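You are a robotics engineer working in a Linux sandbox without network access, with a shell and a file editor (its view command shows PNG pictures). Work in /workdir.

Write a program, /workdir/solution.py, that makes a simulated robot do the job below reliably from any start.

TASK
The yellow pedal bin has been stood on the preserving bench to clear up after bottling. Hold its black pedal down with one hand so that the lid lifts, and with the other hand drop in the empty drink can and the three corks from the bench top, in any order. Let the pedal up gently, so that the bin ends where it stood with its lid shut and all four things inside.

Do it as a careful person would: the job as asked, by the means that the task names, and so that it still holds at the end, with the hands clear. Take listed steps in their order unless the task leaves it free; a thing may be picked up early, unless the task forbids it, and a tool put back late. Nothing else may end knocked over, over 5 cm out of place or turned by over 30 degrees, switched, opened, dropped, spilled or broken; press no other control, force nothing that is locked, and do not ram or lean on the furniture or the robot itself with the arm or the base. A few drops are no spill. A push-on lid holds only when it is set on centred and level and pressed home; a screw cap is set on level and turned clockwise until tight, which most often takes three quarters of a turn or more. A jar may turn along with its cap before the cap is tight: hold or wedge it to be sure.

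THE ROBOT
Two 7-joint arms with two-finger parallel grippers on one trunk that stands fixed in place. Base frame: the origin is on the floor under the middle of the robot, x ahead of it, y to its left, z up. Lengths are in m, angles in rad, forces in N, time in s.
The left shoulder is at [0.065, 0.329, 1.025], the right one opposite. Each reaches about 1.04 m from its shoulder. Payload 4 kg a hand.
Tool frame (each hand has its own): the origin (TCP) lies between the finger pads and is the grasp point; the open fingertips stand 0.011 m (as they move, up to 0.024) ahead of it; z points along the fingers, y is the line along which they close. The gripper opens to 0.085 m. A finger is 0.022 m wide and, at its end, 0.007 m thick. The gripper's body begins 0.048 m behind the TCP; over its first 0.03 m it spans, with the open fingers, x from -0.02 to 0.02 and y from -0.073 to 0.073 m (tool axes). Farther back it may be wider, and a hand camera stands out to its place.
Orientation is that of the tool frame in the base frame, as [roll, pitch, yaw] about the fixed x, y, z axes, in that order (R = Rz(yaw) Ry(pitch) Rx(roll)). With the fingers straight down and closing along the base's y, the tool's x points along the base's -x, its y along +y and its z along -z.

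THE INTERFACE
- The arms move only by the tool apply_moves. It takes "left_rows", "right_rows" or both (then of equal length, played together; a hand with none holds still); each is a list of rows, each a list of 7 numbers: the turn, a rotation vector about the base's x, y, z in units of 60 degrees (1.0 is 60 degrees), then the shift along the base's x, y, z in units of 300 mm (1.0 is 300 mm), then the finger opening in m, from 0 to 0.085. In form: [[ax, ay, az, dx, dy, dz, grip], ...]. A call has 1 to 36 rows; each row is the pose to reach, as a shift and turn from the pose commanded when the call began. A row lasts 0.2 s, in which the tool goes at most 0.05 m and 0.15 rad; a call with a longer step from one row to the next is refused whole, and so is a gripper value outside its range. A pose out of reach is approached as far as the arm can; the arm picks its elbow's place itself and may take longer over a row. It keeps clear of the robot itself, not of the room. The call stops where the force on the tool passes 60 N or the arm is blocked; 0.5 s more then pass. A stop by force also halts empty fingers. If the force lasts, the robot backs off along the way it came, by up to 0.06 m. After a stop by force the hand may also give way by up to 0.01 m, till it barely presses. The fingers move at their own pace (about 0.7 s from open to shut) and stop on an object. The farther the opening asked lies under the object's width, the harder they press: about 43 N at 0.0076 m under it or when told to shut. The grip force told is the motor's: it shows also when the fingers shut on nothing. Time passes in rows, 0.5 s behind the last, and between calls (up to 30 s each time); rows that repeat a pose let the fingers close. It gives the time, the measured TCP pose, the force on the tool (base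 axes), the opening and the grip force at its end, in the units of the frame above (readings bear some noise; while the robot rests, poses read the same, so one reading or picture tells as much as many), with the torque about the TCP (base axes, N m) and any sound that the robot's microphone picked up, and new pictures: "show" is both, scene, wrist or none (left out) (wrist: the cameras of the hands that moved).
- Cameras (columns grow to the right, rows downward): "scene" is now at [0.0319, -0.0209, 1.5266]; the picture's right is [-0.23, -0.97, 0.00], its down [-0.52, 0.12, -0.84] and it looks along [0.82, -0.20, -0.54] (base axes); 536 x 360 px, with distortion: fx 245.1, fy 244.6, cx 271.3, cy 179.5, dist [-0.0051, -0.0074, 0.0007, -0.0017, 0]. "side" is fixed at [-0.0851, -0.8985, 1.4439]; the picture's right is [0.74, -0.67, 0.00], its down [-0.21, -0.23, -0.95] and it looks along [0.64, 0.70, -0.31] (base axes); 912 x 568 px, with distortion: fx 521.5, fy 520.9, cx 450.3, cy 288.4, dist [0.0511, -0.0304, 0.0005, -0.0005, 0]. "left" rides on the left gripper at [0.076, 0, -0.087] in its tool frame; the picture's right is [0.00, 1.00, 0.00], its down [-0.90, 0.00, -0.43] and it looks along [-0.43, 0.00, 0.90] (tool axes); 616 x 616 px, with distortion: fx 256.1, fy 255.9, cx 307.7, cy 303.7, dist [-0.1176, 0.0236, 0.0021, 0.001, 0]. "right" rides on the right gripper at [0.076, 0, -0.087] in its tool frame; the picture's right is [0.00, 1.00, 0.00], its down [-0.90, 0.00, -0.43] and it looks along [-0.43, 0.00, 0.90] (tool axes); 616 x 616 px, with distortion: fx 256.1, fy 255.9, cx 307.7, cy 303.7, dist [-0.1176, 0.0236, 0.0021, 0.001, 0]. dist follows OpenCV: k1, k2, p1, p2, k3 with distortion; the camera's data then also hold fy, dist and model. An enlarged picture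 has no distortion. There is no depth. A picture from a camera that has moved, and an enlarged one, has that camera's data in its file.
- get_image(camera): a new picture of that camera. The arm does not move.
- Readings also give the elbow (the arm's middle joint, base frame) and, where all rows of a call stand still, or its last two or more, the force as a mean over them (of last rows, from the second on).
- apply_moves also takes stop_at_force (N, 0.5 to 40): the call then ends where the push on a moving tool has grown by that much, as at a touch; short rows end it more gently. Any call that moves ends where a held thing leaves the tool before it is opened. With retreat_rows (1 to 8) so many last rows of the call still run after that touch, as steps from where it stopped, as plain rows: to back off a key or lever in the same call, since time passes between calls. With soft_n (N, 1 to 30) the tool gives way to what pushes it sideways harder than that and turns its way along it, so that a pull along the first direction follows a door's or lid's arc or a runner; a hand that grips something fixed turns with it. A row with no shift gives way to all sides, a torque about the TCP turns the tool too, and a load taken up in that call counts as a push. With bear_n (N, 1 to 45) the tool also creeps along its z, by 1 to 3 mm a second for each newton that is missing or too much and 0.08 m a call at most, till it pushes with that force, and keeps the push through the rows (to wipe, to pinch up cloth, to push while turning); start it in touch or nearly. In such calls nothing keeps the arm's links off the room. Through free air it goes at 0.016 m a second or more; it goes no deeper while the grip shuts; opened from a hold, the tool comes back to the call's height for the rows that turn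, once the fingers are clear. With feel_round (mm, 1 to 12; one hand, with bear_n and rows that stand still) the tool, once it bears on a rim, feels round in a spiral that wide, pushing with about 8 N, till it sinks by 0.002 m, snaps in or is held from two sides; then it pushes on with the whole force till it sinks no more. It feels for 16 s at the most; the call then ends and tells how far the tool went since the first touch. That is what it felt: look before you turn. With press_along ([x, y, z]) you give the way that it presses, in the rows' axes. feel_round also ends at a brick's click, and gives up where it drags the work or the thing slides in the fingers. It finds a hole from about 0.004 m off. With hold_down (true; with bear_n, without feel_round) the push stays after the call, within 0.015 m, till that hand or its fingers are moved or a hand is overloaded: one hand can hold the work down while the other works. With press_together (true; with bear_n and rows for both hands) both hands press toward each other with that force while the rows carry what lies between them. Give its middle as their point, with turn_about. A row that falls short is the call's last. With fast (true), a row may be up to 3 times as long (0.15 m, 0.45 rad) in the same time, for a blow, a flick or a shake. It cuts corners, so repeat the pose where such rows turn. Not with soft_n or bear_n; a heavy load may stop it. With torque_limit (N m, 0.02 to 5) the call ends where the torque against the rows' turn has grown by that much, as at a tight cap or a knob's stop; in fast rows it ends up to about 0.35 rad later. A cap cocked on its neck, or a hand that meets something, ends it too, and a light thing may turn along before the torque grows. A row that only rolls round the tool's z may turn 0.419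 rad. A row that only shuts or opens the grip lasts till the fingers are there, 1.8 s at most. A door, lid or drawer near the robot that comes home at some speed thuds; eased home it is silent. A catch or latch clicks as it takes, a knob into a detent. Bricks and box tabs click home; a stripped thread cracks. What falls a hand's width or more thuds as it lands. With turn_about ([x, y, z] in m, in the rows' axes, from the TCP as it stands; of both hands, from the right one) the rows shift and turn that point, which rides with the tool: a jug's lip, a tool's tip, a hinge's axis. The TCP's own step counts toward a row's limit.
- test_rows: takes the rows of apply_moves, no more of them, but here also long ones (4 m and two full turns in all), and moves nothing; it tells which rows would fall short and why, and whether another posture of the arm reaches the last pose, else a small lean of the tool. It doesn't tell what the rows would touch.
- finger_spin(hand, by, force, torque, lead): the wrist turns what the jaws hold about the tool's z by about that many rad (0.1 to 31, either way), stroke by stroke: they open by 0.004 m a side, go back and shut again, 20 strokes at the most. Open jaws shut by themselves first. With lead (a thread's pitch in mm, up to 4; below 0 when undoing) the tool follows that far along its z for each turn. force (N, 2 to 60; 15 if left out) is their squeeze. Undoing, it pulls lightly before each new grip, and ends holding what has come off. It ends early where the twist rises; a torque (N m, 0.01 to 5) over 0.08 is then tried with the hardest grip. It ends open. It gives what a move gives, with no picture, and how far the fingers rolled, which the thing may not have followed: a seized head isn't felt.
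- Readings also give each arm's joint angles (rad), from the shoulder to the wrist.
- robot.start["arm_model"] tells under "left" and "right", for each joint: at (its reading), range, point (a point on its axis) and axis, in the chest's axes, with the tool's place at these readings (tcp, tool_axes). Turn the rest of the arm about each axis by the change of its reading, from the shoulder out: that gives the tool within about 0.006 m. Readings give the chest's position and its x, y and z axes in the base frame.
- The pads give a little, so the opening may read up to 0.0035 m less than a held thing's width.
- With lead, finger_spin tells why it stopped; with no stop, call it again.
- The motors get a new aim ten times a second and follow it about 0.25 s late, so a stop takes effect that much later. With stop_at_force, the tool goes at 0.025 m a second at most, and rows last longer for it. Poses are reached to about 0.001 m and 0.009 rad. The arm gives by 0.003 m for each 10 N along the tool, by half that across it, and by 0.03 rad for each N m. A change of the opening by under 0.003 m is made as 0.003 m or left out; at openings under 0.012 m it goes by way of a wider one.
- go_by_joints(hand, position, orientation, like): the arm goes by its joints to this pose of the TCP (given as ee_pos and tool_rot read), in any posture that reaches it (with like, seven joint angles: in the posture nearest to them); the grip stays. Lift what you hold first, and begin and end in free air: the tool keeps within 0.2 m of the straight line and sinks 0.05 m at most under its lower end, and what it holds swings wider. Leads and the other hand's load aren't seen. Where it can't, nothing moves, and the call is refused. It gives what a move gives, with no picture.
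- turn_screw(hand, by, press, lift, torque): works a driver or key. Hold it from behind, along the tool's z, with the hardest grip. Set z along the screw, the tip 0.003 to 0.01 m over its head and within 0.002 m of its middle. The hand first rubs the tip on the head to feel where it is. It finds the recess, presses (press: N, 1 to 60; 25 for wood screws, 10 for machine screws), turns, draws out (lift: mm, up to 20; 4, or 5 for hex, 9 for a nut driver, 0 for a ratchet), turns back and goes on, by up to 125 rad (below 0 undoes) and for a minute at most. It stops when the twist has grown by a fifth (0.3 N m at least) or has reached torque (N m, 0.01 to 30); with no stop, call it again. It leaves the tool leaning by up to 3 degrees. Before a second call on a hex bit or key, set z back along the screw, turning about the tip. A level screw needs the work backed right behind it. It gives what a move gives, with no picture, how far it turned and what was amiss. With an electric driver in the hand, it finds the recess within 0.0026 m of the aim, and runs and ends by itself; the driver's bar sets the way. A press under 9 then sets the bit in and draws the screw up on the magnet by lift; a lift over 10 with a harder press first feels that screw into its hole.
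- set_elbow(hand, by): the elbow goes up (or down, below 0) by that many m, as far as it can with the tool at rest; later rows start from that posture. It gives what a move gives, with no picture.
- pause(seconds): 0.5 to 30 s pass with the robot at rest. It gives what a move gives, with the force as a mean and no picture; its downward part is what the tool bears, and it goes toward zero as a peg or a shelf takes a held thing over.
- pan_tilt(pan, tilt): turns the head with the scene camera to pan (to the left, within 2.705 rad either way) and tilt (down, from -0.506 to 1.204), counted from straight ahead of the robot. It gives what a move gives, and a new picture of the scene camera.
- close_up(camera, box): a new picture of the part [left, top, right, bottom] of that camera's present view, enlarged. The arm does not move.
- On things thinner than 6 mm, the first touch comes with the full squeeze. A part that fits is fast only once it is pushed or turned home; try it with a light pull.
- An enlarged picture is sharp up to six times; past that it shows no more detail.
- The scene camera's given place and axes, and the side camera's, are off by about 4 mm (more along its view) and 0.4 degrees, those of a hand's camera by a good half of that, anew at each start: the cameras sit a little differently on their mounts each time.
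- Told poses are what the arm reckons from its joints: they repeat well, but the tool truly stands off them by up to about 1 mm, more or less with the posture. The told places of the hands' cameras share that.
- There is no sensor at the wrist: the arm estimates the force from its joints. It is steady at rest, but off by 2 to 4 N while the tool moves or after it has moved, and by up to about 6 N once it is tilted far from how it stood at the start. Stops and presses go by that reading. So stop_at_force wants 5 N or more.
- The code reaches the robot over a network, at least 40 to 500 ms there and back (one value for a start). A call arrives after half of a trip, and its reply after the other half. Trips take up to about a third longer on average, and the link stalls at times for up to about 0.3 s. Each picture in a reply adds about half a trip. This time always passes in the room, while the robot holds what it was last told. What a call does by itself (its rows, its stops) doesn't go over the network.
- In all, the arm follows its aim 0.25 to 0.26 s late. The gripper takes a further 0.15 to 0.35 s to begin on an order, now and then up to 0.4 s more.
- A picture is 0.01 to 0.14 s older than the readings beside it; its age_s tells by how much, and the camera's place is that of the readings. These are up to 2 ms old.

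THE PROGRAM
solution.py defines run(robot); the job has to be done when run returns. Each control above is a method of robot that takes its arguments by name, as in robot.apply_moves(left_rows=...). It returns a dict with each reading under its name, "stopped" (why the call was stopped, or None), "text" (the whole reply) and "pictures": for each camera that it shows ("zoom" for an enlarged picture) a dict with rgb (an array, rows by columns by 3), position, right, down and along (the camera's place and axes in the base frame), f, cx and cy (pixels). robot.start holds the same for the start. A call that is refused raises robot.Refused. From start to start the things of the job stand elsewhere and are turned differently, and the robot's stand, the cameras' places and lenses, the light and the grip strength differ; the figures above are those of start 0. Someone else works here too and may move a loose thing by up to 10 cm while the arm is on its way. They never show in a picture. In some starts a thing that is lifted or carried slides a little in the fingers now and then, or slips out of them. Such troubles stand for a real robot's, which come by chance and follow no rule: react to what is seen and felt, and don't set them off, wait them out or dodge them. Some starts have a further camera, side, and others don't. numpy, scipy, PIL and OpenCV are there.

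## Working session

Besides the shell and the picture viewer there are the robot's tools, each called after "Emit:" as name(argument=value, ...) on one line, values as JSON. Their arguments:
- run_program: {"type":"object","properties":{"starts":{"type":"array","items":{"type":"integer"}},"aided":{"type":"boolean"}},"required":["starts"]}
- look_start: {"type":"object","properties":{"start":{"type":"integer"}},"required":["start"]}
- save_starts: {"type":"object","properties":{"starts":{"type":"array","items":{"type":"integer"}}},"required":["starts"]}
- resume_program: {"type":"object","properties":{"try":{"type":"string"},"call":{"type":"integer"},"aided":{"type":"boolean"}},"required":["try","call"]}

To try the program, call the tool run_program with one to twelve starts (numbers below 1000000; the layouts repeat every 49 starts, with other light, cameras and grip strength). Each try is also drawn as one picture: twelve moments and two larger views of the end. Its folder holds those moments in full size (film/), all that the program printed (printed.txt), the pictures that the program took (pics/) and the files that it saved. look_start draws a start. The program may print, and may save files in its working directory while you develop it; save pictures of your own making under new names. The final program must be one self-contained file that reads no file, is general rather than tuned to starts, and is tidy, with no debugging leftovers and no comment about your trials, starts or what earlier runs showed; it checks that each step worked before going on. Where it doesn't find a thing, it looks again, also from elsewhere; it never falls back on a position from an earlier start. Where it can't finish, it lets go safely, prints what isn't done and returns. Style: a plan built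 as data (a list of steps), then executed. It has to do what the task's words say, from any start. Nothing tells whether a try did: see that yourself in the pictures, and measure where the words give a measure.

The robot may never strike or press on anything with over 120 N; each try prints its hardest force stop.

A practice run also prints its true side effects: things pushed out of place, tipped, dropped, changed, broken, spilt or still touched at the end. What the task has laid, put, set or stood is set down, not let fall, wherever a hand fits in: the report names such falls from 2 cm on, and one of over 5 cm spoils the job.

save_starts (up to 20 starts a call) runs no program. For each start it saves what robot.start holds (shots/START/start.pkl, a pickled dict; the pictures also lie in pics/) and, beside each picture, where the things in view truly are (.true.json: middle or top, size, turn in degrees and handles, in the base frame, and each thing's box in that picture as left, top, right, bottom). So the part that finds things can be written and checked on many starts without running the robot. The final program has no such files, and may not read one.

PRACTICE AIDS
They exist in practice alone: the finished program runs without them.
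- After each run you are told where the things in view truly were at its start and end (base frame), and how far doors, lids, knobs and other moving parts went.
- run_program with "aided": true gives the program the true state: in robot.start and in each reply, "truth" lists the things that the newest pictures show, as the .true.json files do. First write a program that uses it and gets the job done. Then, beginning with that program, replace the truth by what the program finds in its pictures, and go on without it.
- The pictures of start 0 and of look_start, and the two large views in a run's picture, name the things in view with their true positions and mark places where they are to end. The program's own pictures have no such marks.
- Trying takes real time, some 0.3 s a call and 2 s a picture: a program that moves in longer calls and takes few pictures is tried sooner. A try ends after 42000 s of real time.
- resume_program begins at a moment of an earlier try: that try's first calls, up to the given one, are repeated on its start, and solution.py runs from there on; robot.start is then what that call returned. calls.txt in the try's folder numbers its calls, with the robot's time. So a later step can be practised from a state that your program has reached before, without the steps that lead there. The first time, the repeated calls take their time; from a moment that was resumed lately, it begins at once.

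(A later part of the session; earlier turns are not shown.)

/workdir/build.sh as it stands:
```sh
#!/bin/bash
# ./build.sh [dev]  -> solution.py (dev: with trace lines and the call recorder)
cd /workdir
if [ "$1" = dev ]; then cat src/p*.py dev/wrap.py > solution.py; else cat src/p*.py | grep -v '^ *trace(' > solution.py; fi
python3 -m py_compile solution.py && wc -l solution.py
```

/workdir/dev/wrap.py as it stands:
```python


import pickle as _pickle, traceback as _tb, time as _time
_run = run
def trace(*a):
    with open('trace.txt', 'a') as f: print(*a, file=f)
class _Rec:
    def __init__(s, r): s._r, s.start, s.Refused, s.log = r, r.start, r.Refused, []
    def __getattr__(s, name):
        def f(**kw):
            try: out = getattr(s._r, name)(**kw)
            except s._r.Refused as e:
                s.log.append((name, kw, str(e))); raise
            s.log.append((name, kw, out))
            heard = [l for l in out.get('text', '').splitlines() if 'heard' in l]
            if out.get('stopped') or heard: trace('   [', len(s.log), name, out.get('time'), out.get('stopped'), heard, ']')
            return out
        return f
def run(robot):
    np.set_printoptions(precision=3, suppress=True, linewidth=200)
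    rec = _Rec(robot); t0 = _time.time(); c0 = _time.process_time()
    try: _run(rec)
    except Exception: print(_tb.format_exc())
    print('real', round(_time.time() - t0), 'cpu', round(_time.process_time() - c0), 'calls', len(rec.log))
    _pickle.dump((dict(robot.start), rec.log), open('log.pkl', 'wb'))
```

```bash
cd /workdir && cat src/p5*.py src/p6*.py src/p7*.py
```

```text
# ---------------------------------------------------------------- choosing poses

NO_LOAD = np.zeros((0, 4))
TIP = (0.0, 0.0, 0.02)  # the middle of the shut fingertips
LOOK_BACK = 0.1         # a thing is looked at from this far behind its grasp
LONGEST_HOP = 0.35
TIGHT = -0.01           # how far the generous hand model may overlap where nothing else fits
SQUEEZE = {"can": 0.004, "cork": 0.006}
STROKE_YIELD = 0.9     # the share of a stroke that the bin follows
WALL_TOUCH, WALL_CLEAR, WALL_SQUEEZE = 0.132, 0.168, 0.108  # the fingertips' distance from the bin's axis


@dataclass
class Choice:
    """A chosen pose, or several, with its cost."""
    poses: np.ndarray
    cost: float


@dataclass
class Space:
    """What one arm has to keep clear of."""
    arm: Arm
    solids: list
    other_arm: np.ndarray

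    def clearance(self, poses, opening, load=NO_LOAD, touching=(), low=False):
        """The least gap at each pose (below 0 if out of reach), and the reach to spare.

        The fingers may meet the solids in `touching`. With `low`, they may come close to the bench.
        """
        links, spare = self.arm.limb(poses)
        gaps, reached = np.full(spare.shape, -1.0), spare > 0
        if reached.any():
            links, places, axes = links[reached], poses[reached][:, :3], frames(poses[reached])
            hand = placed(hand_balls(opening), places, axes)
            front = placed(np.concatenate([finger_balls(opening), load]), places, axes)
            whole = np.concatenate([hand, front], 1)
            gaps[reached] = np.min([
                gap_to(self.solids, whole), gap_to(touching, hand), gap_to([*self.solids, *touching], links) - 0.015,
                gap_to([Balls(self.other_arm), TRUNK], np.concatenate([whole, links], 1)) - 0.025,
                ((whole[..., 2] - whole[..., 3]).min(1) - BENCH_Z) * (6.0 if low else 1.0)], 0)
        return gaps, spare

    def costs(self, options, opening, least=0.004, **details):
        """The cost of tight gaps and short reach for options [n, k, 6]; infinite where one does not fit."""
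        costs = np.full(len(options), np.inf)
        fits = (self.arm.limb(options)[1] > 0).all(1)
        gaps, spare = (values.min(1) for values in self.clearance(options[fits], opening, **details))
        tight = 2 * ramp(gaps, 0.03, 0.0) ** 2 + ramp(spare, 0.04, 0.0) ** 2 + 500 * np.maximum(0.004 - gaps, 0)
        costs[fits] = np.where(gaps > least, tight, np.inf)
        return costs

    def route(self, start, goal, opening, load=NO_LOAD, bench=None):
        """Poses that lead from start to goal by clear straight legs. A load stays over the bench."""
        ends = np.array([start, goal])
        end_gaps, end_spare = self.clearance(ends, opening, load)

        def fits(poses):
            away = np.stack([travel(poses, end) for end in ends], -1)
            good = self.clearance(poses, opening, load)[0] >= np.minimum(margin, (end_gaps - 0.003 + 0.1 * away).min(-1))
            good |= (away[..., 0] < 0.04) & (end_spare[0] <= 0)
            if len(load):
                good &= bench.inset(poses[..., :3]) >= min(0.05, bench.inset(ends[:, :3]).min() - 0.015)
            return good

        def clear(firsts, lasts):
            firsts, lasts = np.broadcast_arrays(firsts, lasts)
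            good = fits(between(firsts, lasts, 8)).all(-1)
            if good.any():
                count = int(travel(firsts[good], lasts[good]).max() / 0.015) + 2
                good[good] = fits(between(firsts[good], lasts[good], count)).all(-1)
            return good

        random, count = np.random.default_rng(0), 600
        for margin in (0.035, 0.022, 0.012, 0.005):
            if clear(ends[:1], ends[1:])[0]:
                return [goal]
            nodes = start + random.uniform(-0.2, 1.2, (count, 2)).clip(0, 1).repeat(3, 1) * (goal - start)
            nodes += random.normal(size=(count, 6)) * random.uniform(0, 1, (count, 1)) * [.15, .15, .15, 25, 20, 5]
            nodes = nodes[fits(nodes)]
            nodes = nodes[np.argsort(travel(start, nodes) + travel(nodes, goal))]
            firsts, lasts = [start], [goal]
            for batch in np.array_split(nodes, len(nodes) // 30 + 1):
                reached, reaching = clear(start, batch), clear(batch, goal)
                if (reached & reaching).any():
                    return [batch[np.argmax(reached & reaching)], goal]
                firsts, lasts = firsts + list(batch[reached]), lasts + list(batch[reaching])
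            pairs = np.array([(firsts[i], lasts[j]) for i, j in random.integers(0, (len(firsts), len(lasts)), (300, 2))])
            pairs = pairs[clear(pairs[:, 0], pairs[:, 1])]
            if len(pairs):
                lengths = travel(start, pairs[:, 0]) + travel(pairs[:, 0], pairs[:, 1]) + travel(pairs[:, 1], goal)
                return [*pairs[lengths.argmin()], goal]
        raise Trouble("there is no clear way for the arm")

    def hop(self, joints, start, goal, opening, load):
        """The farthest pose on a straight leg that the joints can go to evenly without straying into anything."""
        while travel(start, goal) > 0.025:
            gap = self.clearance(between(start, goal, 7)[1:-1], opening, load)[0].min()
            if (self.arm.straying(joints, goal, (start + goal) / 2) < np.clip(0.5 * gap, 0.003, 0.03)
                    and travel(start, goal) < LONGEST_HOP):
                break
            goal = start + 0.75 * (goal - start)
        return goal


def travel(a, b):
    """How far the hand goes between poses, turning included."""
    return np.hypot(np.linalg.norm(a[..., :3] - b[..., :3], axis=-1),
                    0.003 * np.linalg.norm(a[..., 3:] - b[..., 3:], axis=-1))


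def cheapest(options, costs):
    best = np.argmin(costs) if len(costs) else None
    return Choice(options[best], costs[best]) if best is not None and np.isfinite(costs[best]) else None


def opening_for(thing):
    return FULL_OPEN if thing.kind == "can" else 0.048 if thing.lying is None else 0.064


def grasp_options(space, thing):
    """Poses [n, 5, 6] that come in on a thing and lift it, and their costs."""
    bearing, (radius, length) = space.arm.bearing(thing.xy), SIZES[thing.kind]

    def weigh(angles, aside, least):
        pitch = np.radians(angles[:, 1])
        height = radius if thing.lying is not None else length - min(0.028, 0.4 * length)
        height = np.maximum(height, 0.0035 + 0.0125 * np.sin(pitch) + 0.011 * np.abs(np.cos(pitch)))
        grasps = aimed(at_height(thing.xy, BENCH_Z) + height[:, None] * UP, angles, (0, aside, 0.012))
        options = np.stack([backed(grasps, back) for back in (LOOK_BACK, 0.06, 0.03, 0)] + [lifted(grasps)], 1)
        awkward = ((angles[:, 1] - 70) / 40) ** 2 + ((angles[:, 0] - bearing) / 100) ** 2
        return options, space.costs(options, opening_for(thing), least, low=True) + awkward

    headings = bearing + np.arange(-100.0, 101.0, 10.0)
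    if thing.lying is not None:
        headings = thing.lying + np.arange(-360.0, 361.0, 180.0 if thing.kind == "can" else 90.0)
        headings = (headings[np.abs(headings - bearing) < 110, None] + [-8, 0, 8]).ravel()
    angles = grid(headings, np.arange(30.0, 91.0, 7.5), [0])
    options, costs = weigh(angles, 0.0, 2.5 * TIGHT)
    if costs.min() < 3.5 or np.isinf(costs).all():
        return options, np.where(costs < 5.0, costs, np.inf)
    # In a tight place, the angles are refined and the fingers go in off centre.
    angles = (angles[np.argsort(costs)[:6], None] + grid((-6, -3, 0, 3, 6), (-3.75, 0), [0])).reshape(-1, 3)
    options, costs = zip(*(weigh(angles, aside, TIGHT) for aside in (-0.005, 0.0, 0.005)))
    return np.concatenate(options), np.concatenate(costs)


def lifted(grasps):
    return backed(shifted(grasps, 0.03 * UP), 0.02)


def load_of(thing, grasp):
    """Spheres in the tool frame for a thing in the fingers."""
    balls = thing.balls()
    return np.c_[(balls[:, :3] - grasp[:3]) @ frames(grasp), balls[:, 3] + 0.003]


def choose_look(space, spot, opening, distances=(0.2, 0.26), pitch=70.0):
    """A pose from which the hand camera sees the bench around a spot, at about this pitch."""
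    bearing = space.arm.bearing(spot)
    angles = grid(bearing + np.arange(-60.0, 61.0, 15.0), (20, 35, 50, 65, 80), [0])
    options = np.concatenate([aimed(spot, angles, (0, 0, ahead)) for ahead in distances])[:, None]
    return cheapest(options, space.costs(options, opening) + ((options[:, 0, 4] - pitch) / 40) ** 2
                    + ((options[:, 0, 3] - bearing) / 80) ** 2)


def choose_drop(space, bin_, load, opening):
    """Poses before and at the place from which a load falls into the open bin."""
    bearing = space.arm.bearing(bin_.xy)
    shifts = grid((0, 0.02, 0.04), (0, 0.025, 0.05), (0.04, 0.065, 0.09, 0.12))
    points = at_height(bin_.xy, BIN_RIM_Z) + shifts @ [level(bin_.yaw), -level(bearing), UP]
    angles = grid(bearing + np.arange(-48.0, 49.0, 12.0), np.arange(-12.0, 73.0, 12.0), [0])
    drops = aimed(points[:, None], angles, load[:, :3].mean(0)).reshape(-1, 6)
    balls = placed(load, drops[:, :3], frames(drops))
    to_rim = BIN_MOUTH - (apart(balls, bin_.xy) + balls[..., 3]).max(1)
    drops, to_rim = drops[to_rim > 0.015], to_rim[to_rim > 0.015]
    options = np.stack([shifted(drops, -0.07 * level(drops[:, 3])), drops], 1)
    return cheapest(options, space.costs(options, opening, load=load) + ramp(to_rim, 0.06, 0.0) ** 2
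                    + 4 * (drops[:, 2] - BIN_RIM_Z) + ((drops[:, 3] - bearing) / 80) ** 2)


def choose_press(space, bin_, side):
    """Poses for the shut fingertips: off the pedal, over it, on it and at the end of its travel."""
    bearing = space.arm.bearing(bin_.xy)
    inward = bearing + wrap(bin_.yaw + 180 - bearing)
    angles = grid(inward + np.arange(-80.0, 81.0, 10.0), np.arange(20.0, 71.0, 10.0), (-90, -45, 0, 45, 90))
    aside = np.repeat((-0.02, 0.0, 0.02), len(angles))
    spots = bin_.pedal_spot() + 0.008 * UP + aside[:, None] * level(bin_.yaw + 90)
    on = aimed(spots, np.tile(angles, (3, 1)), TIP)
    over = shifted(on, 0.015 * UP)
    options = np.stack([backed(over, 0.08), over, on, shifted(on, -PEDAL_TRAVEL * UP)], 1)
    outward = -OUTWARD[side] * (on[:, 3] - bearing)
    return cheapest(options, space.costs(options, 0.0, low=True) + 15 * np.abs(aside) + (on[:, 5] / 120) ** 2
                    + ((on[:, 4] - 48) / 40) ** 2 + ((outward - 30) / 60) ** 2)


def wall_poses(xy, grip, distance, turn=0.0):
    """A hand's poses by the bin's wall. Its grip is [place round the bin, z, heading, pitch, roll]."""
    points = at_height(xy, 0.0) + distance * level(grip[..., 0] + turn) + grip[..., 1:2] * UP
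    return aimed(points, grip[..., 2:], TIP)


def choose_stroke(spaces, bin_, turn):
    """Each hand's grip for turning the bin between two fingertips, and how far one stroke turns; or None."""
    axis, step = heading_of(bin_.xy), 5.0
    offsets, best = np.arange(-60.0, 61.0, step), (np.inf, None)
    for z in (0.96, 1.0, 1.04, 1.08, 1.12):
        grips, costs = {}, {}
        for side in SIDES:
            angles = grid(axis - OUTWARD[side] * np.arange(-10.0, 81.0, 7.5), (14, 26, 38), [0])
            places = grid(axis + 90 * OUTWARD[side] + offsets, [z])
            grip = grips[side] = np.array([[[*place, *angle] for place in places] for angle in angles])
            options = np.stack([wall_poses(bin_.xy, grip, r) for r in (WALL_TOUCH, WALL_CLEAR)], 2)
            wall = [post(bin_.xy, BIN_RADIUS - 0.01, BIN_TOP_Z)]
            cost = spaces[side].costs(options.reshape(-1, 2, 6), 0.0, touching=wall).reshape(grip.shape[:2])
            costs[side] = cost + ((grip[..., 3] - 20) / 40) ** 2 + 8 * (z - BENCH_Z)
        for steps in range(2, int(np.clip(np.ceil(abs(turn) / step), 2, 9)) + 1):
            windows = {side: sliding_window_view(costs[side], steps + 1, 1).max(2) for side in SIDES}
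            left, right = np.meshgrid(*(np.arange(windows[side].shape[1]) for side in SIDES), indexing="ij")
            skew = step * (left - right)  # how far the two places are from opposite, toward the robot
            total = windows["left"].min(0)[left] + windows["right"].min(0)[right] + (skew / 20) ** 2 - 0.5 * steps
            total[(skew < 0) | (skew > 30)] = np.inf
            if total.min() < best[0]:
                firsts = dict(zip(SIDES, np.unravel_index(total.argmin(), total.shape)))
                chosen = {side: grips[side][windows[side][:, i].argmin(), i + steps * (turn < 0)]
                          for side, i in firsts.items()}
                best = total.min(), (chosen, np.sign(turn) * min(step * steps, abs(turn)))
    return best[1]


# ---------------------------------------------------------------- planning

MOVE_COST, SETBACK_COST, LEFT_OUT_COST = 2.0, 3.0, 20.0
CAN_LOAD = np.array([[0, 0, z, 0.041] for z in (0.004, 0.042, 0.079)])


@dataclass
class Approach:
    """One way to do the job: how far the bin is turned, which hand presses, and what the other can drop in."""
    turn: float
    pedal_hand: str
    cost: float = 0.0
    moves: list = field(default_factory=list)  # what is moved over first: hand, thing, new place
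    things: list = field(default_factory=list)


class Planner:
    """Weighs the ways to get the things that lie about into the bin."""

    def __init__(self, room, arms, parks, setbacks):
        self.room, self.arms = room, arms
        self.setbacks = {thing: sum(apart(thing.xy, xy) < 0.03 for xy in setbacks) for thing in room.things}
        self.parked = {side: arms[side].balls_in(parks[side], FULL_OPEN) for side in SIDES}

    def space(self, side, solids, other_arm=None):
        return Space(self.arms[side], solids, self.parked[OTHER[side]] if other_arm is None else other_arm)

    def best(self, turned):
        """The cheapest approach for a bin that has been turned by so much already."""
        best = Approach(0.0, "", LEFT_OUT_COST * len(self.room.things) + 10.0)
        if not self.room.things:
            return best
        turns = [turn for turn in np.arange(-180.0, 181.0, 15.0) if abs(turn + turned) <= 200]
        approaches = [Approach(turn, side, abs(turn) / 40 + (2.5 if turn and not turned else 0.0))
                      for turn in sorted(turns, key=abs) for side in SIDES]
        can_turn = choose_stroke({side: self.space(side, self.room.surroundings(self.room.things)
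                                                   + self.room.bin.swept()) for side in SIDES}, self.room.bin, 30.0)
        for approach in approaches:
            if approach.cost < best.cost and (can_turn or not approach.turn):
                self.weigh(approach, best.cost)
                best = min(best, approach, key=lambda a: a.cost)
        return best

    def weigh(self, approach, limit):
        """Works out an approach's moves and its cost, as long as that stays under the limit."""
        room, pedal_hand, drop_hand = self.room, approach.pedal_hand, OTHER[approach.pedal_hand]
        turned = replace(room.bin, yaw=room.bin.yaw + approach.turn)
        opened, fixed = replace(turned, is_open=True), room.surroundings(room.things)
        sweep = [Bin(room.bin.xy, yaw).part("pedal")
                 for yaw in np.linspace(room.bin.yaw, turned.yaw, int(abs(approach.turn) / 10) + 1)]
        gaps = gap_to(fixed, np.array([np.c_[pedal.corners(), np.zeros(8)] for pedal in sweep]))
        press = choose_press(self.space(pedal_hand, fixed + turned.solids(pedal=False)), turned, pedal_hand)
        if not press or gaps.min() < min(0.012, gaps[0] - 0.003):
            approach.cost = np.inf
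            return
        pressing = self.arms[pedal_hand].balls_in(press.poses[-1], 0.0)
        drop = choose_drop(self.space(drop_hand, fixed + opened.solids(), pressing), opened, CAN_LOAD, FULL_OPEN)
        approach.cost += press.cost + drop.cost if drop else np.inf
        taken = sweep + [Balls(self.arms[pedal_hand].balls_in(pose, 0.0)) for pose in press.poses]
        standing_now = list(room.things)

        def grasp_cost(thing, others):
            if gap_to(taken, thing.balls()) < 0.015:
                return np.inf
            solids = fixed + opened.solids() + [other.solid() for other in others]
            return grasp_options(self.space(drop_hand, solids, pressing), thing)[1].min()

        costs = {}
        for thing in room.things:
            if approach.cost + sum(min(cost, MOVE_COST) for cost in costs.values()) >= limit:
                approach.cost = np.inf
                return
            costs[thing] = grasp_cost(thing, set(room.things) - {thing}) + SETBACK_COST * self.setbacks[thing] ** 2
        for thing in sorted(room.things, key=lambda t: np.linalg.norm(t.xy)):
            cost, others = costs[thing], [other for other in standing_now if other is not thing]
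            if cost > MOVE_COST + 0.5 and approach.cost + MOVE_COST < limit:
                move_cost, hand, moved = self.best_move(thing, others, grasp_cost)
                move_cost += SETBACK_COST * max(self.setbacks[thing] - 1, 0) ** 2
                if move_cost < min(cost, LEFT_OUT_COST):
                    cost, standing_now = move_cost, others + [moved]
                    approach.moves.append((hand, thing, moved.xy))
            approach.cost += min(cost, LEFT_OUT_COST)
            approach.things += [thing] * bool(cost < LEFT_OUT_COST)

    def best_move(self, thing, others, grasp_cost):
        """The cost, the hand and the moved thing for the best place to move a thing over to."""
        room = self.room
        solids = room.solids(room.things) + [other.solid() for other in others]
        picks = {side: grasp_options(self.space(side, solids), thing) for side in SIDES}
        best = (np.inf, None, None)
        for place, place_cost in room.free_places(thing, solids):
            if MOVE_COST + place_cost >= best[0]:
                break
            moved = replace(thing, xy=place)
            cost = MOVE_COST + place_cost + grasp_cost(moved, others)
            for side in SIDES if cost < best[0] else ():
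                pick, pick_costs = picks[side]
                both = pick_costs + set_down_costs(self.space(side, solids), moved, pick)
                best = min(best, (cost + 0.5 * both.min(), side, moved), key=lambda move: move[0])
        return best


def set_down_costs(space, moved, picks):
    """For each way to pick a thing up, the cost of setting it down with the same pitch."""
    options, costs = grasp_options(space, moved)
    return np.where(np.abs(picks[:, None, 0, 4] - options[None, :, 0, 4]) < 4, costs, np.inf).min(1)


# ---------------------------------------------------------------- the robot

FREE, NEAR = 0.025, 0.012  # metres per row
HEAD_TILT = 0.66
BENCH_TILES = [[u, v, u + 180, v + 120] for v in (65, 178) for u in (0, 178, 356)]


class Body:
    """Moves the robot in terms of poses, and keeps its latest readings."""

    def __init__(self, robot):
        self.robot, self.state = robot, dict(robot.start)
        self.arms = {side: Arm(robot.start, side) for side in SIDES}
        self.angles = {}
        self.opening = {side: FULL_OPEN for side in SIDES}
        self.head_shift = np.zeros(3)  # what is known of the error in the head camera's place

    def call(self, control, **arguments):
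        try:
            reply = getattr(self.robot, control)(**arguments)
        except self.robot.Refused as refusal:
            raise Trouble(f"{control} was refused: {refusal}") from refusal
        self.state.update(reply)
        return reply

    def read(self, side, name):
        return np.array(self.state[f"{side}_{name}"], float)

    def place(self, side):
        return self.read(side, "ee_pos")

    def pose(self, side):
        return np.r_[self.place(side), self.angles[side]]

    def balls(self, side):
        return self.arms[side].balls_at(self.read(side, "joint angles"), float(self.read(side, "finger_gap")))

    def holds(self, side):
        return self.read(side, "grip_force") > 3.0 and self.read(side, "finger_gap") > 0.012

    def play(self, shifts, turns=None, **options):
        """Plays rows of shifts and turns from the pose commanded last. Tells whether they were cut short."""
        rows = {}
        for side, shift in shifts.items():
            turn = turns[side] if turns else np.zeros_like(shift)
            grip = np.full(len(shift), self.opening[side])
            rows[f"{side}_rows"] = np.c_[turn / (np.pi / 3), shift / 0.3, grip].tolist()
        return bool(self.call("apply_moves", **rows, **options)["stopped"])

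    def nudge(self, shifts, step, **options):
        """Shifts one hand or both from where they are commanded to be, also when they press on something."""
        count = int(max(np.linalg.norm(shift) for shift in shifts.values()) / step) + 1
        shares = np.linspace(0, 1, count + 1)[1:, None]
        return self.play({side: shares * shift for side, shift in shifts.items()}, **options)

    def grip(self, side, opening):
        if opening != self.opening[side]:
            self.opening[side] = opening
            self.play({side: np.zeros((2, 3))})

    def reckon(self, side, way):
        """Notes how far along some poses a hand has got. Tells whether that is to their end."""
        now = Rotation.from_euler("xyz", self.read(side, "tool_rot"))
        misses = (np.linalg.norm(way[:, :3] - self.place(side), axis=1)
                  + 0.1 * (Rotation.from_matrix(frames(way)) * now.inv()).magnitude())
        arrived = misses[-1] < 0.012 and not self.state["stopped"]
        self.angles[side] = way[-1 if arrived else misses.argmin(), 3:]
        return arrived

    def glide(self, side, goal, step, **options):
        """Moves a hand a short way in a straight line. Tells whether it got there."""
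        start, now = self.pose(side), Rotation.from_euler("xyz", self.read(side, "tool_rot"))
        count = max(np.linalg.norm(goal[:3] - start[:3]) / step, np.linalg.norm(goal[3:] - start[3:]) / 5.0)
        way = between(start, goal, int(count) + 2)
        turns = (Rotation.from_matrix(frames(way[1:])) * now.inv()).as_rotvec()
        self.play({side: way[1:, :3] - start[:3]}, {side: turns}, **options)
        return self.reckon(side, way)

    def take_posture(self, side, pose):
        """Goes to a pose by the joints, into the posture in which the arm is worked."""
        self.call("go_by_joints", hand=side, position=pose[:3].tolist(),
                  orientation=Rotation.from_matrix(frames(pose)).as_euler("xyz").tolist(),
                  like=self.arms[side].posture(pose).tolist())

    def hop(self, side, goal):
        """Goes to a pose by the joints, or in a straight line if that is refused. Tells whether it got there."""
        way = between(self.pose(side), goal, 20)
        try:
            self.take_posture(side, goal)
        except Trouble as trouble:
            trace("hop", trouble)
            return self.glide(side, goal, FREE)
        return self.reckon(side, way)

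    def all_balls(self):
        return np.concatenate([self.balls(side) for side in SIDES])

    def hand_view(self, side, from_near=True):
        picture = self.call("get_image", camera=side)["pictures"][side]
        balls = self.all_balls()
        beside_camera = np.linalg.norm(balls[:, :3] - picture["position"], axis=1) < balls[:, 3] + 0.03
        return View(picture, balls[~beside_camera], on_hand=from_near)

    def head_view(self, pan, boxes=(), around=None):
        """A view of the head camera, made sharp in some boxes or around a solid."""
        picture = self.call("pan_tilt", pan=float(np.radians(pan)), tilt=HEAD_TILT)["pictures"]["scene"]
        picture = {**picture, "position": picture["position"] + self.head_shift}
        if around is not None:
            uv = View(picture, NO_LOAD).project(around.corners())
            boxes = [np.clip([uv.min(0) - 4, uv.max(0) + 4], 0, picture["rgb"].shape[1::-1]).astype(int).ravel().tolist()]
        zooms = [self.call("close_up", camera="scene", box=box)["pictures"]["zoom"] for box in boxes]
        return View(mosaic(picture, zooms) if zooms else picture, self.all_balls())
```

```bash
cd /workdir && sed -n 1,300p src/p8*.py
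```

```text
# ---------------------------------------------------------------- the steps

TRIES, ROUNDS = 3, 6
TURN_TOLERANCE, PLACE_TOLERANCE = 4.0, 0.01
PEDAL_FORCE_LIMIT = 50.0


class Slipped(Trouble):
    """A thing has left the fingers."""


@dataclass
class Hold:
    """A thing in a hand, the pose in which it was taken, and its spheres in the tool frame."""
    thing: Thing
    grasp: np.ndarray
    load: np.ndarray


class Job:
    """The steps of the job, and what is known of its state."""

    def __init__(self, robot):
        self.body, self.room = Body(robot), Room()
        self.parks = {}
        self.to_do = dict(WANTED)
        self.held = {}                                   # what each hand holds
        self.home, self.bin_handled = None, False        # the bin as it stood
        self.pedal_hand = None                           # the hand on the pedal
        self.pedal_bottom, self.pedal_force = None, None  # its height there, and the force that it reads
        self.setbacks = []                               # places at which a thing could not be handled
        self.failed_grasps = []

    # Getting about.

    def space(self, side, solids=None, without=()):
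        solids = self.room.solids(without) if solids is None else solids
        return Space(self.body.arms[side], solids, self.body.balls(OTHER[side]))

    def checked(self, side, arrived):
        """Passes on whether a hand has arrived, after seeing to the pedal and to what the hand holds."""
        self.keep_pedal_down()
        if side in self.held and not self.body.holds(side):
            raise Slipped(f"a {self.held.pop(side).thing.kind} has slipped out of the fingers")
        return arrived

    def glide(self, side, pose, **options):
        return self.checked(side, self.body.glide(side, pose, NEAR, **options))

    def go(self, side, pose, without=()):
        """Takes a hand, with what it holds, to a pose by a clear way."""
        body, hold = self.body, self.held.get(side)
        load, without = (hold.load, [hold.thing]) if hold else (NO_LOAD, without)
        space, opening = self.space(side, without=without), body.opening[side]
        start = body.pose(side)
        for goal in space.route(start, pose, opening, load, self.room.bench):
            while travel(start, goal) > 0.002:
                start = space.hop(body.read(side, "joint angles"), start, goal, opening, load)
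                if not self.checked(side, body.hop(side, start)):
                    raise Trouble(f"the {side} arm did not get to where it was sent")

    def park(self, *sides):
        """Draws hands in to their shoulders, unless they hold something or are on the pedal."""
        for side in sides or SIDES:
            if side != self.pedal_hand and side not in self.held:
                self.go(side, self.parks[side])

    def get_ready(self):
        """Draws both hands in, out of the head camera's way and with the elbows up, and finds the bin."""
        body = self.body
        bin_ = find_bin([View(body.state["pictures"]["scene"], body.all_balls())])
        ahead = heading_of(bin_.xy) if bin_ else np.degrees(body.state["head pan, tilt"][0])
        for side in SIDES:
            heading = ahead + 55.0 * OUTWARD[side]
            place = at_height(body.arms[side].shoulder, 1.14) + 0.26 * level(heading)
            self.parks[side] = np.r_[place, heading, 90.0, 0.0]
        body.nudge({side: self.parks[side][:3] - body.place(side) for side in SIDES}, 0.035)
        for side in SIDES:
            body.take_posture(side, self.parks[side])
            body.angles[side] = self.parks[side][3:]
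        for pan in ahead + np.array([0.0, -30.0, 30.0]):
            view = body.head_view(pan)
            self.home = self.room.bin = find_bin([view])
            self.room.bench = self.room.bin and find_bench(view, self.room.bin)
            if self.room.bench:
                return
        raise Trouble("the bin is not to be seen on the bench")

    # Looking.

    def turned(self):
        return self.room.bin.yaw - self.home.yaw

    def missing(self):
        return sum(self.to_do.values()) - len(self.room.things)

    def note_bin(self, views, touched=False):
        """Measures the bin again. If someone else has moved it, that is its place from now on."""
        old, new = self.room.bin, find_bin(views, self.room.bin)
        if new is None:
            raise Trouble("the bin is not to be seen")
        new.yaw, new.is_open = old.yaw + wrap(new.yaw - old.yaw), old.is_open
        self.bin_handled |= touched
        if not self.bin_handled or not touched and apart(new.xy, old.xy) > 0.03:
            self.home = Bin(new.xy, new.yaw - self.turned())
        self.room.bin = new

    def correct_head(self, view, found):
        """Shifts all that the head camera has placed by its error, as a hand camera shows it."""
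        room = self.room
        errors = [new.xy - old.xy for new in sorted(found, key=lambda thing: apart(thing.xy, view.origin))
                  for old in room.things if old.rough and old.kind == new.kind and new.lying is old.lying is None
                  and apart(new.xy, old.xy) < 0.028]
        for error in errors[:1]:
            trace("head error", error)
            self.body.head_shift[:2] += error
            for solid in room.crock + room.crusher + room.clutter + room.cruet:
                solid.centre[:2] += error
            for thing in [room.bin, *room.things]:
                thing.xy = thing.xy + error * thing.rough

    def note_things(self, view):
        """Brings the things that a view shows up to date, and returns them."""
        found, shown = find_things(view, self.room), []
        if view.on_hand:
            self.correct_head(view, found)
        for kind, count in self.to_do.items():
            known, new = ([thing for thing in things if thing.kind == kind] for things in (self.room.things, found))
            gaps = np.array([[apart(a.xy, b.xy) for b in new] for a in known]).reshape(len(known), len(new))
            pairs = {j: known[i] for i, j in zip(*linear_sum_assignment(np.sqrt(gaps)))
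                     if gaps[i, j] < 0.15 or len(known) >= count and not view.on_hand}
            for j, thing in enumerate(new):
                if j in pairs:
                    pairs[j].xy, pairs[j].lying, pairs[j].rough = thing.xy, thing.lying, thing.rough
                    shown.append(pairs[j])
                elif len(known) < count:
                    known.append(thing)
                    self.room.things.append(thing)
                    shown.append(thing)
        return shown

    def survey(self):
        """Finds everything on the bench, looking again from elsewhere for what is missing."""
        body, room = self.body, self.room
        view = body.head_view(room.bench.heading + 3.0, BENCH_TILES)
        self.note_bin([view])
        room.bench = find_bench(view, room.bin) or room.bench
        room.crock = find_crock([view], room) or room.crock
        room.crusher = find_crusher(view, room) or room.crusher
        room.clutter, room.things = [], []
        kinds = [thing.kind for thing in find_things(view, room)]
        self.to_do = {kind: max(count, kinds.count(kind)) for kind, count in self.to_do.items()}
        self.note_things(view)
        room.clutter = find_clutter(view, room)
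        room.cruet = find_cruet(view, room) or room.cruet
        for side in SIDES:
            if not (room.crock and room.crusher and room.cruet):
                self.overlook(side, view)
        for pan in (25.0, -25.0):
            if self.missing():
                self.note_things(body.head_view(room.bench.heading + pan, BENCH_TILES))
        for side in SIDES:
            self.search(side)

    def overlook(self, side, head_view):
        """Looks over the bench with a hand camera, from high up, for what is hidden from the head."""
        body, room, bench = self.body, self.room, self.room.bench
        unknown = Box((0, 0), bench.heading, (bench.front + 0.15, 3), (-3, 3), (0, BIN_RIM_Z))
        spot = bench.point(bench.front + 0.25, bench.local(body.arms[side].shoulder)[1]) + 0.1 * UP
        space = self.space(side, room.solids() + [unknown])
        pose = choose_look(space, spot, body.opening[side], (0.36, 0.42, 0.48), 40.0)
        if not pose:
            return
        self.go(side, pose.poses[0])
        view = body.hand_view(side, from_near=False)
        bin_ = find_bin([view], room.bin)
        if bin_ and apart(bin_.xy, room.bin.xy) < 0.028:
            view.origin[:2] += room.bin.xy - bin_.xy
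        room.crock = room.crock or find_crock([head_view, view], room)
        room.crusher = room.crusher or find_crusher(view, room)
        room.cruet = room.cruet or find_cruet(view, room)
        self.park(side)

    def search(self, side):
        """Passes a hand camera over the bench as long as something is missing."""
        bench = self.room.bench
        middle = bench.local(self.body.arms[side].shoulder)[1]
        for depth, along in grid((0.1, 0.38), (0.0, 0.25, -0.25, 0.5)):
            spot = bench.point(bench.front + depth, middle + along * OUTWARD[side])
            if self.missing() and bench.inset(spot) > 0:
                self.look_at(side, spot)
        self.park(side)

    def look_at(self, side, spot, without=()):
        """Returns the things that a hand camera sees around a spot, if it can be brought there."""
        pose = choose_look(self.space(side), spot, self.body.opening[side])
        if not pose:
            return []
        self.go(side, pose.poses[0], without)
        return self.note_things(self.body.hand_view(side))

    def find_again(self, side, thing):
        """Looks for a thing that is not where it was thought to be."""
        body, room = self.body, self.room
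        if thing in self.look_at(side, at_height(thing.xy, BENCH_Z), [thing]):
            return
        self.park(side)
        if thing not in self.note_things(body.head_view(room.bench.heading + 3.0, BENCH_TILES)):
            room.things.remove(thing)
            raise Trouble(f"a {thing.kind} is not to be seen")

    def look_at_bin(self, sides, touched=False):
        bin_ = self.room.bin
        views = [self.body.head_view(heading_of(bin_.xy), around=post(bin_.xy, 0.2, BIN_TOP_Z))]
        self.note_bin(views + [self.body.hand_view(side) for side in sides], touched)

    def lid_is_up(self):
        """What the head camera shows of the lid; if it is hidden, whether the pedal is down."""
        bin_ = self.room.bin
        seen = mouth_shows(self.body.head_view(heading_of(bin_.xy)), bin_)
        if seen is None and self.pedal_hand:
            return abs(self.body.place(self.pedal_hand)[2] - self.pedal_bottom) < 0.004
        return bool(seen)

    # Handling things.

    def choose_grasp(self, side, thing, place):
        space = self.space(side, without=[thing])
        options, costs = grasp_options(space, thing)
        if place is not None:
            costs = costs + set_down_costs(space, replace(thing, xy=place), options)
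        for failed in self.failed_grasps:
            costs = costs + 3.0 * ramp(travel(options[:, 3], failed), 0.13, 0.03)
        choice = cheapest(options, costs + 1.5 * travel(options[:, 0], self.body.pose(side)))
        if not choice:
            raise Trouble(f"the {side} hand cannot get at a {thing.kind}")
        return choice.poses

    def line_up(self, side, thing, place):
        """Brings the open fingers in line with a thing, as seen from there. Returns the grasp's poses."""
        for _ in range(2 * TRIES):
            poses, thought = self.choose_grasp(side, thing, place), replace(thing)
            self.body.grip(side, opening_for(thing))
            self.go(side, poses[0])
            if thing not in self.note_things(self.body.hand_view(side)):
                self.find_again(side, thing)
            elif thing.is_like(thought):
                poses = shifted(poses, at_height(thing.xy - thought.xy, 0.0))
                gaps = self.space(side, without=[thing]).clearance(poses, opening_for(thing), low=True)[0]
                if gaps.min() > 0 or gaps.min() > TIGHT and apart(thing.xy, thought.xy) < 0.003:
                    return poses
        raise Trouble(f"the {side} hand could not be lined up with a {thing.kind}")

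    def pick_up(self, side, thing, place):
        """Takes a thing off the bench, in a way that allows setting it down at a place, if one is given."""
        body = self.body
        for _ in range(TRIES):
            look, high, _, grasp, lift = self.line_up(side, thing, place)
            if self.glide(side, high) and self.glide(side, grasp, stop_at_force=12):
                body.grip(side, 2 * SIZES[thing.kind][0] - SQUEEZE[thing.kind])
                if body.holds(side):
                    self.held[side] = Hold(thing, grasp, load_of(thing, grasp))
                    self.glide(side, lift)
                    return
            self.failed_grasps.append(grasp)
            body.grip(side, opening_for(thing))
            self.glide(side, look)
        raise Trouble(f"a {thing.kind} could not be picked up")

    def release(self, side):
        self.body.grip(side, opening_for(self.held.pop(side).thing))

    def set_down(self, side, place):
        """Sets the thing in a hand down at a place, as it stood."""
        body, hold = self.body, self.held[side]
        options, costs = grasp_options(self.space(side, without=[hold.thing]), replace(hold.thing, xy=place))
        costs = costs + ((options[:, 0, 3] - hold.grasp[3]) / 120) ** 2
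        choice = cheapest(options, np.where(np.abs(options[:, 0, 4] - hold.grasp[4]) < 4, costs, np.inf))
        if not choice:
            raise Trouble(f"there is no room to set a {hold.thing.kind} down")
        look, _, _, rest, lift = choice.poses
        self.go(side, lift)
        self.glide(side, shifted(rest, 0.02 * UP))
        self.glide(side, rest, stop_at_force=6)
        self.release(side)
        hold.thing.xy, hold.thing.rough = place, False
        self.glide(side, look)
        if hold.thing not in self.note_things(body.hand_view(side)):
            self.find_again(side, hold.thing)

    def let_fall(self, side):
        """Carries the thing in a hand over the open bin and lets go of it."""
        hold = self.held[side]
        drop = choose_drop(self.space(side, without=[hold.thing]), self.room.bin, hold.load, opening_for(hold.thing))
        if not drop:
            raise Trouble(f"the {side} hand cannot get over the bin")
        self.go(side, drop.poses[0])
        if not self.lid_is_up():
```

```bash
cd /workdir && sed -n 301,540p src/p8*.py
```

```text
            raise Trouble("the lid has come down")
        self.go(side, drop.poses[1])
        self.release(side)
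        if self.body.holds(side):
            raise Trouble(f"a {hold.thing.kind} does not leave the fingers")
        self.room.things.remove(hold.thing)
        self.to_do[hold.thing.kind] -= 1
        self.glide(side, drop.poses[0])

    def fetch(self, side, thing, place=None):
        """Takes a thing to a place, or else into the bin, and goes after it if it slips."""
        for _ in range(TRIES):
            try:
                self.pick_up(side, thing, place)
                return self.let_fall(side) if place is None else self.set_down(side, place)
            except Slipped as slip:
                print(slip)
            thing.xy, thing.rough = self.body.place(side)[:2], False
            over_mouth = self.room.bin.is_open and apart(thing.xy, self.room.bin.xy) < BIN_RADIUS + 0.03
            self.body.grip(side, opening_for(thing))
            try:
                self.find_again(side, thing)
            except Trouble:
                if not over_mouth or thing in self.room.things:
                    raise
                self.to_do[thing.kind] -= 1
                return None
        raise Trouble(f"a {thing.kind} keeps slipping")

    def put_back(self):
        """Sets down what the hands still hold, where it was taken or else at a free place."""
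        for side, hold in list(self.held.items()):
            free = self.room.free_places(hold.thing, self.room.solids([hold.thing]))
            for place in [hold.thing.xy] + [place for place, _ in free[:20]]:
                try:
                    return self.set_down(side, place)
                except Trouble:
                    if side not in self.held:
                        raise
            raise Trouble(f"a {hold.thing.kind} could not be set down")

    def move_over(self, side, thing, place):
        self.park(OTHER[side])
        try:
            self.fetch(side, thing, place)
        except Trouble:
            self.setbacks.append(thing.xy)
            raise

    def drop_in(self, side, thing):
        """Drops a thing into the open bin. One that cannot be fetched now is left for the next round."""
        try:
            self.fetch(side, thing)
        except Trouble as trouble:
            if side in self.held:
                raise
            print(f"a {thing.kind} is left for later: {trouble}")
            self.setbacks.append(thing.xy)

    # Handling the bin.

    def turn_bin(self, goal):
        """Turns the bin on its place, stroke by stroke between two fingertips, to an angle from how it stood."""
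        body, room = self.body, self.room
        for _ in range(30):
            to_go = goal - self.turned()
            if abs(to_go) < TURN_TOLERANCE and apart(room.bin.xy, self.home.xy) < PLACE_TOLERANCE:
                return self.park()
            solids = room.surroundings() + room.bin.swept()
            spaces = {side: Space(body.arms[side], solids, NO_LOAD) for side in SIDES}
            stroke, thought = choose_stroke(spaces, room.bin, to_go / STROKE_YIELD), room.bin.xy
            if not stroke:
                break
            grips, sweep = stroke
            for side in SIDES:
                body.grip(side, 0.0)
                self.go(side, wall_poses(room.bin.xy, grips[side], WALL_CLEAR))
            if not self.bin_handled:
                self.look_at_bin(SIDES)
            if apart(room.bin.xy, thought) < 0.02:
                self.stroke(grips, sweep)
                self.look_at_bin(SIDES, touched=True)
            trace("stroke", sweep, grips, "turned", self.turned(), "off", room.bin.xy - self.home.xy)
        raise Trouble("the bin could not be turned")

    def stroke(self, grips, sweep):
        """Takes the bin between the fingertips, carries them round it and toward its place, and lets go."""
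        body, xy = self.body, self.room.bin.xy
        homeward = np.clip(1.3 * (self.home.xy - xy), -0.03, 0.03)

        def tips(distance, share):
            return np.array([wall_poses(xy + share * homeward, grips[side], distance, share * sweep)[:3]
                             for side in SIDES])

        body.nudge(dict(zip(SIDES, tips(WALL_SQUEEZE, 0) - [body.place(side) for side in SIDES])), 0.004)
        trace("squeeze", [body.read(side, "wrist_force") for side in SIDES])
        shares = np.linspace(0, 1, int(abs(sweep) / 2.5) + 4)[1:]
        arc = np.stack([tips(WALL_SQUEEZE, share) - tips(WALL_SQUEEZE, 0) for share in shares], 1)
        body.play(dict(zip(SIDES, arc)))
        trace("arc", [body.read(side, "wrist_force") for side in SIDES])
        body.nudge(dict(zip(SIDES, tips(WALL_CLEAR, 1) - tips(WALL_SQUEEZE, 1))), 0.006)

    def turn_back(self):
        if self.bin_handled and not self.held:
            self.turn_bin(0.0)

    def press_pedal(self, side):
        """Presses the pedal to the end of its travel, where the hand stays."""
        body, room = self.body, self.room
        self.park(OTHER[side])
        for _ in range(TRIES):
            thought = room.bin.pedal_spot()
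            press = choose_press(self.space(side, room.surroundings() + room.bin.solids(pedal=False)), room.bin, side)
            if not press:
                raise Trouble(f"the {side} hand cannot get at the pedal")
            body.grip(side, 0.0)
            self.go(side, press.poses[0])
            self.look_at_bin([side])
            _, over, _, bottom = shifted(press.poses, room.bin.pedal_spot() - thought)
            if apart(room.bin.pedal_spot(), thought) < 0.02 and self.glide(side, over):
                self.bear_down(side, bottom[2])
                if self.lid_is_up():
                    room.bin.is_open = True
                    return
                self.ease_pedal_up()
        raise Trouble("the lid does not lift")

    def bear_down(self, side, expected):
        """Lowers a hand in small steps until the pedal gives no more, at about the expected height."""
        body = self.body
        unloaded = body.read(side, "wrist_force")[2]
        for _ in range(20):
            before = body.place(side)[2]
            stopped = body.nudge({side: -0.005 * UP}, 0.0017)
            now, force = body.place(side)[2], body.read(side, "wrist_force")[2] - unloaded
            trace("press", now, expected, body.read(side, "wrist_force"))
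            stalled = before - now < 0.0015 and now < expected + 0.4 * PEDAL_TRAVEL
            if stalled or stopped or force > PEDAL_FORCE_LIMIT or now < expected - 0.008:
                break
        self.pedal_hand, self.pedal_bottom, self.pedal_force = side, now, unloaded + force

    def keep_pedal_down(self):
        """Presses again if the push on the pedal has let up, as it does whenever a move is stopped."""
        body, side = self.body, self.pedal_hand
        for _ in range(8 if side else 0):
            height, force = body.place(side)[2] - self.pedal_bottom, body.read(side, "wrist_force")[2]
            if height < -0.006 or height < 0.002 and force > self.pedal_force - 6.0:
                return
            body.nudge({side: -0.004 * UP}, 0.0017)
            trace("again", height, force)

    def ease_pedal_up(self):
        """Lets the pedal up, very slowly as the lid settles, and takes the hand off it."""
        body, side = self.body, self.pedal_hand
        if side is None:
            return
        for _ in range(40):
            to_go = self.pedal_bottom + PEDAL_TRAVEL - body.place(side)[2]
            if to_go < -0.003:
                break
            body.nudge({side: 0.0028 * UP}, 0.0006 if to_go > 0.007 else 0.00008)
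            trace("ease", to_go, body.read(side, "wrist_force"))
        self.pedal_hand, self.room.bin.is_open = None, False
        clear = shifted(body.pose(side), 0.01 * UP)
        self.glide(side, clear)
        self.glide(side, backed(clear, 0.08))

    def check_lid_shut(self):
        self.room.bin.is_open = self.lid_is_up()
        if self.room.bin.is_open:
            raise Trouble("the lid has not shut")

    def shortfalls(self):
        """What is not done."""
        lines = [f"{count} {kind}(s) not known to be in the bin" for kind, count in self.to_do.items() if count]
        if self.room.bin and self.room.bin.is_open:
            lines.append("the lid is not shut")
        if self.bin_handled and (abs(self.turned()) > 3 * TURN_TOLERANCE
                                 or apart(self.room.bin.xy, self.home.xy) > 2 * PLACE_TOLERANCE):
            lines.append("the bin does not stand as it stood")
        return lines


# ---------------------------------------------------------------- the plan

def build_plan(job):
    """The steps that get the things that lie about into the bin."""
    approach = Planner(job.room, job.body.arms, job.parks, job.setbacks).best(job.turned())
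    trace(approach)
    if not approach.things:
        return []
    return ([(job.move_over, *move) for move in approach.moves]
            + [(job.turn_bin, job.turned() + approach.turn)] * bool(approach.turn)
            + [(job.press_pedal, approach.pedal_hand)]
            + [(job.drop_in, OTHER[approach.pedal_hand], thing) for thing in approach.things])


def letting_go(job):
    """The steps that end a round, however far it got."""
    return [(job.put_back,), (job.park,), (job.ease_pedal_up,), (job.park,), (job.check_lid_shut,)]


def execute(plan, regardless=False):
    """Runs steps in order, as a rule only up to one that fails. Tells whether all of them worked."""
    worked = True
    for step, *arguments in plan:
        try:
            trace("step", step.__name__, arguments, step.__self__.body.state["time"])
            step(*arguments)
        except Trouble as trouble:
            print(f"{step.__name__}: {trouble}")
            worked = False
            if not regardless:
                break
    return worked


def run(robot):
    job = Job(robot)
    if execute([(job.get_ready,), (job.survey,)]):
        for _ in range(ROUNDS):
            plan = build_plan(job)
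            if not plan:
                break
            execute(plan)
            execute(letting_go(job), regardless=True)
            if job.held or not execute([(job.survey,)]):
                break
        execute([(job.turn_back,), (job.park,)], regardless=True)
    print("; ".join(f"Not done: {line}" for line in job.shortfalls()) or "Done.")
```

```bash
cd /workdir && ./build.sh dev
```

```text
1882 solution.py
```

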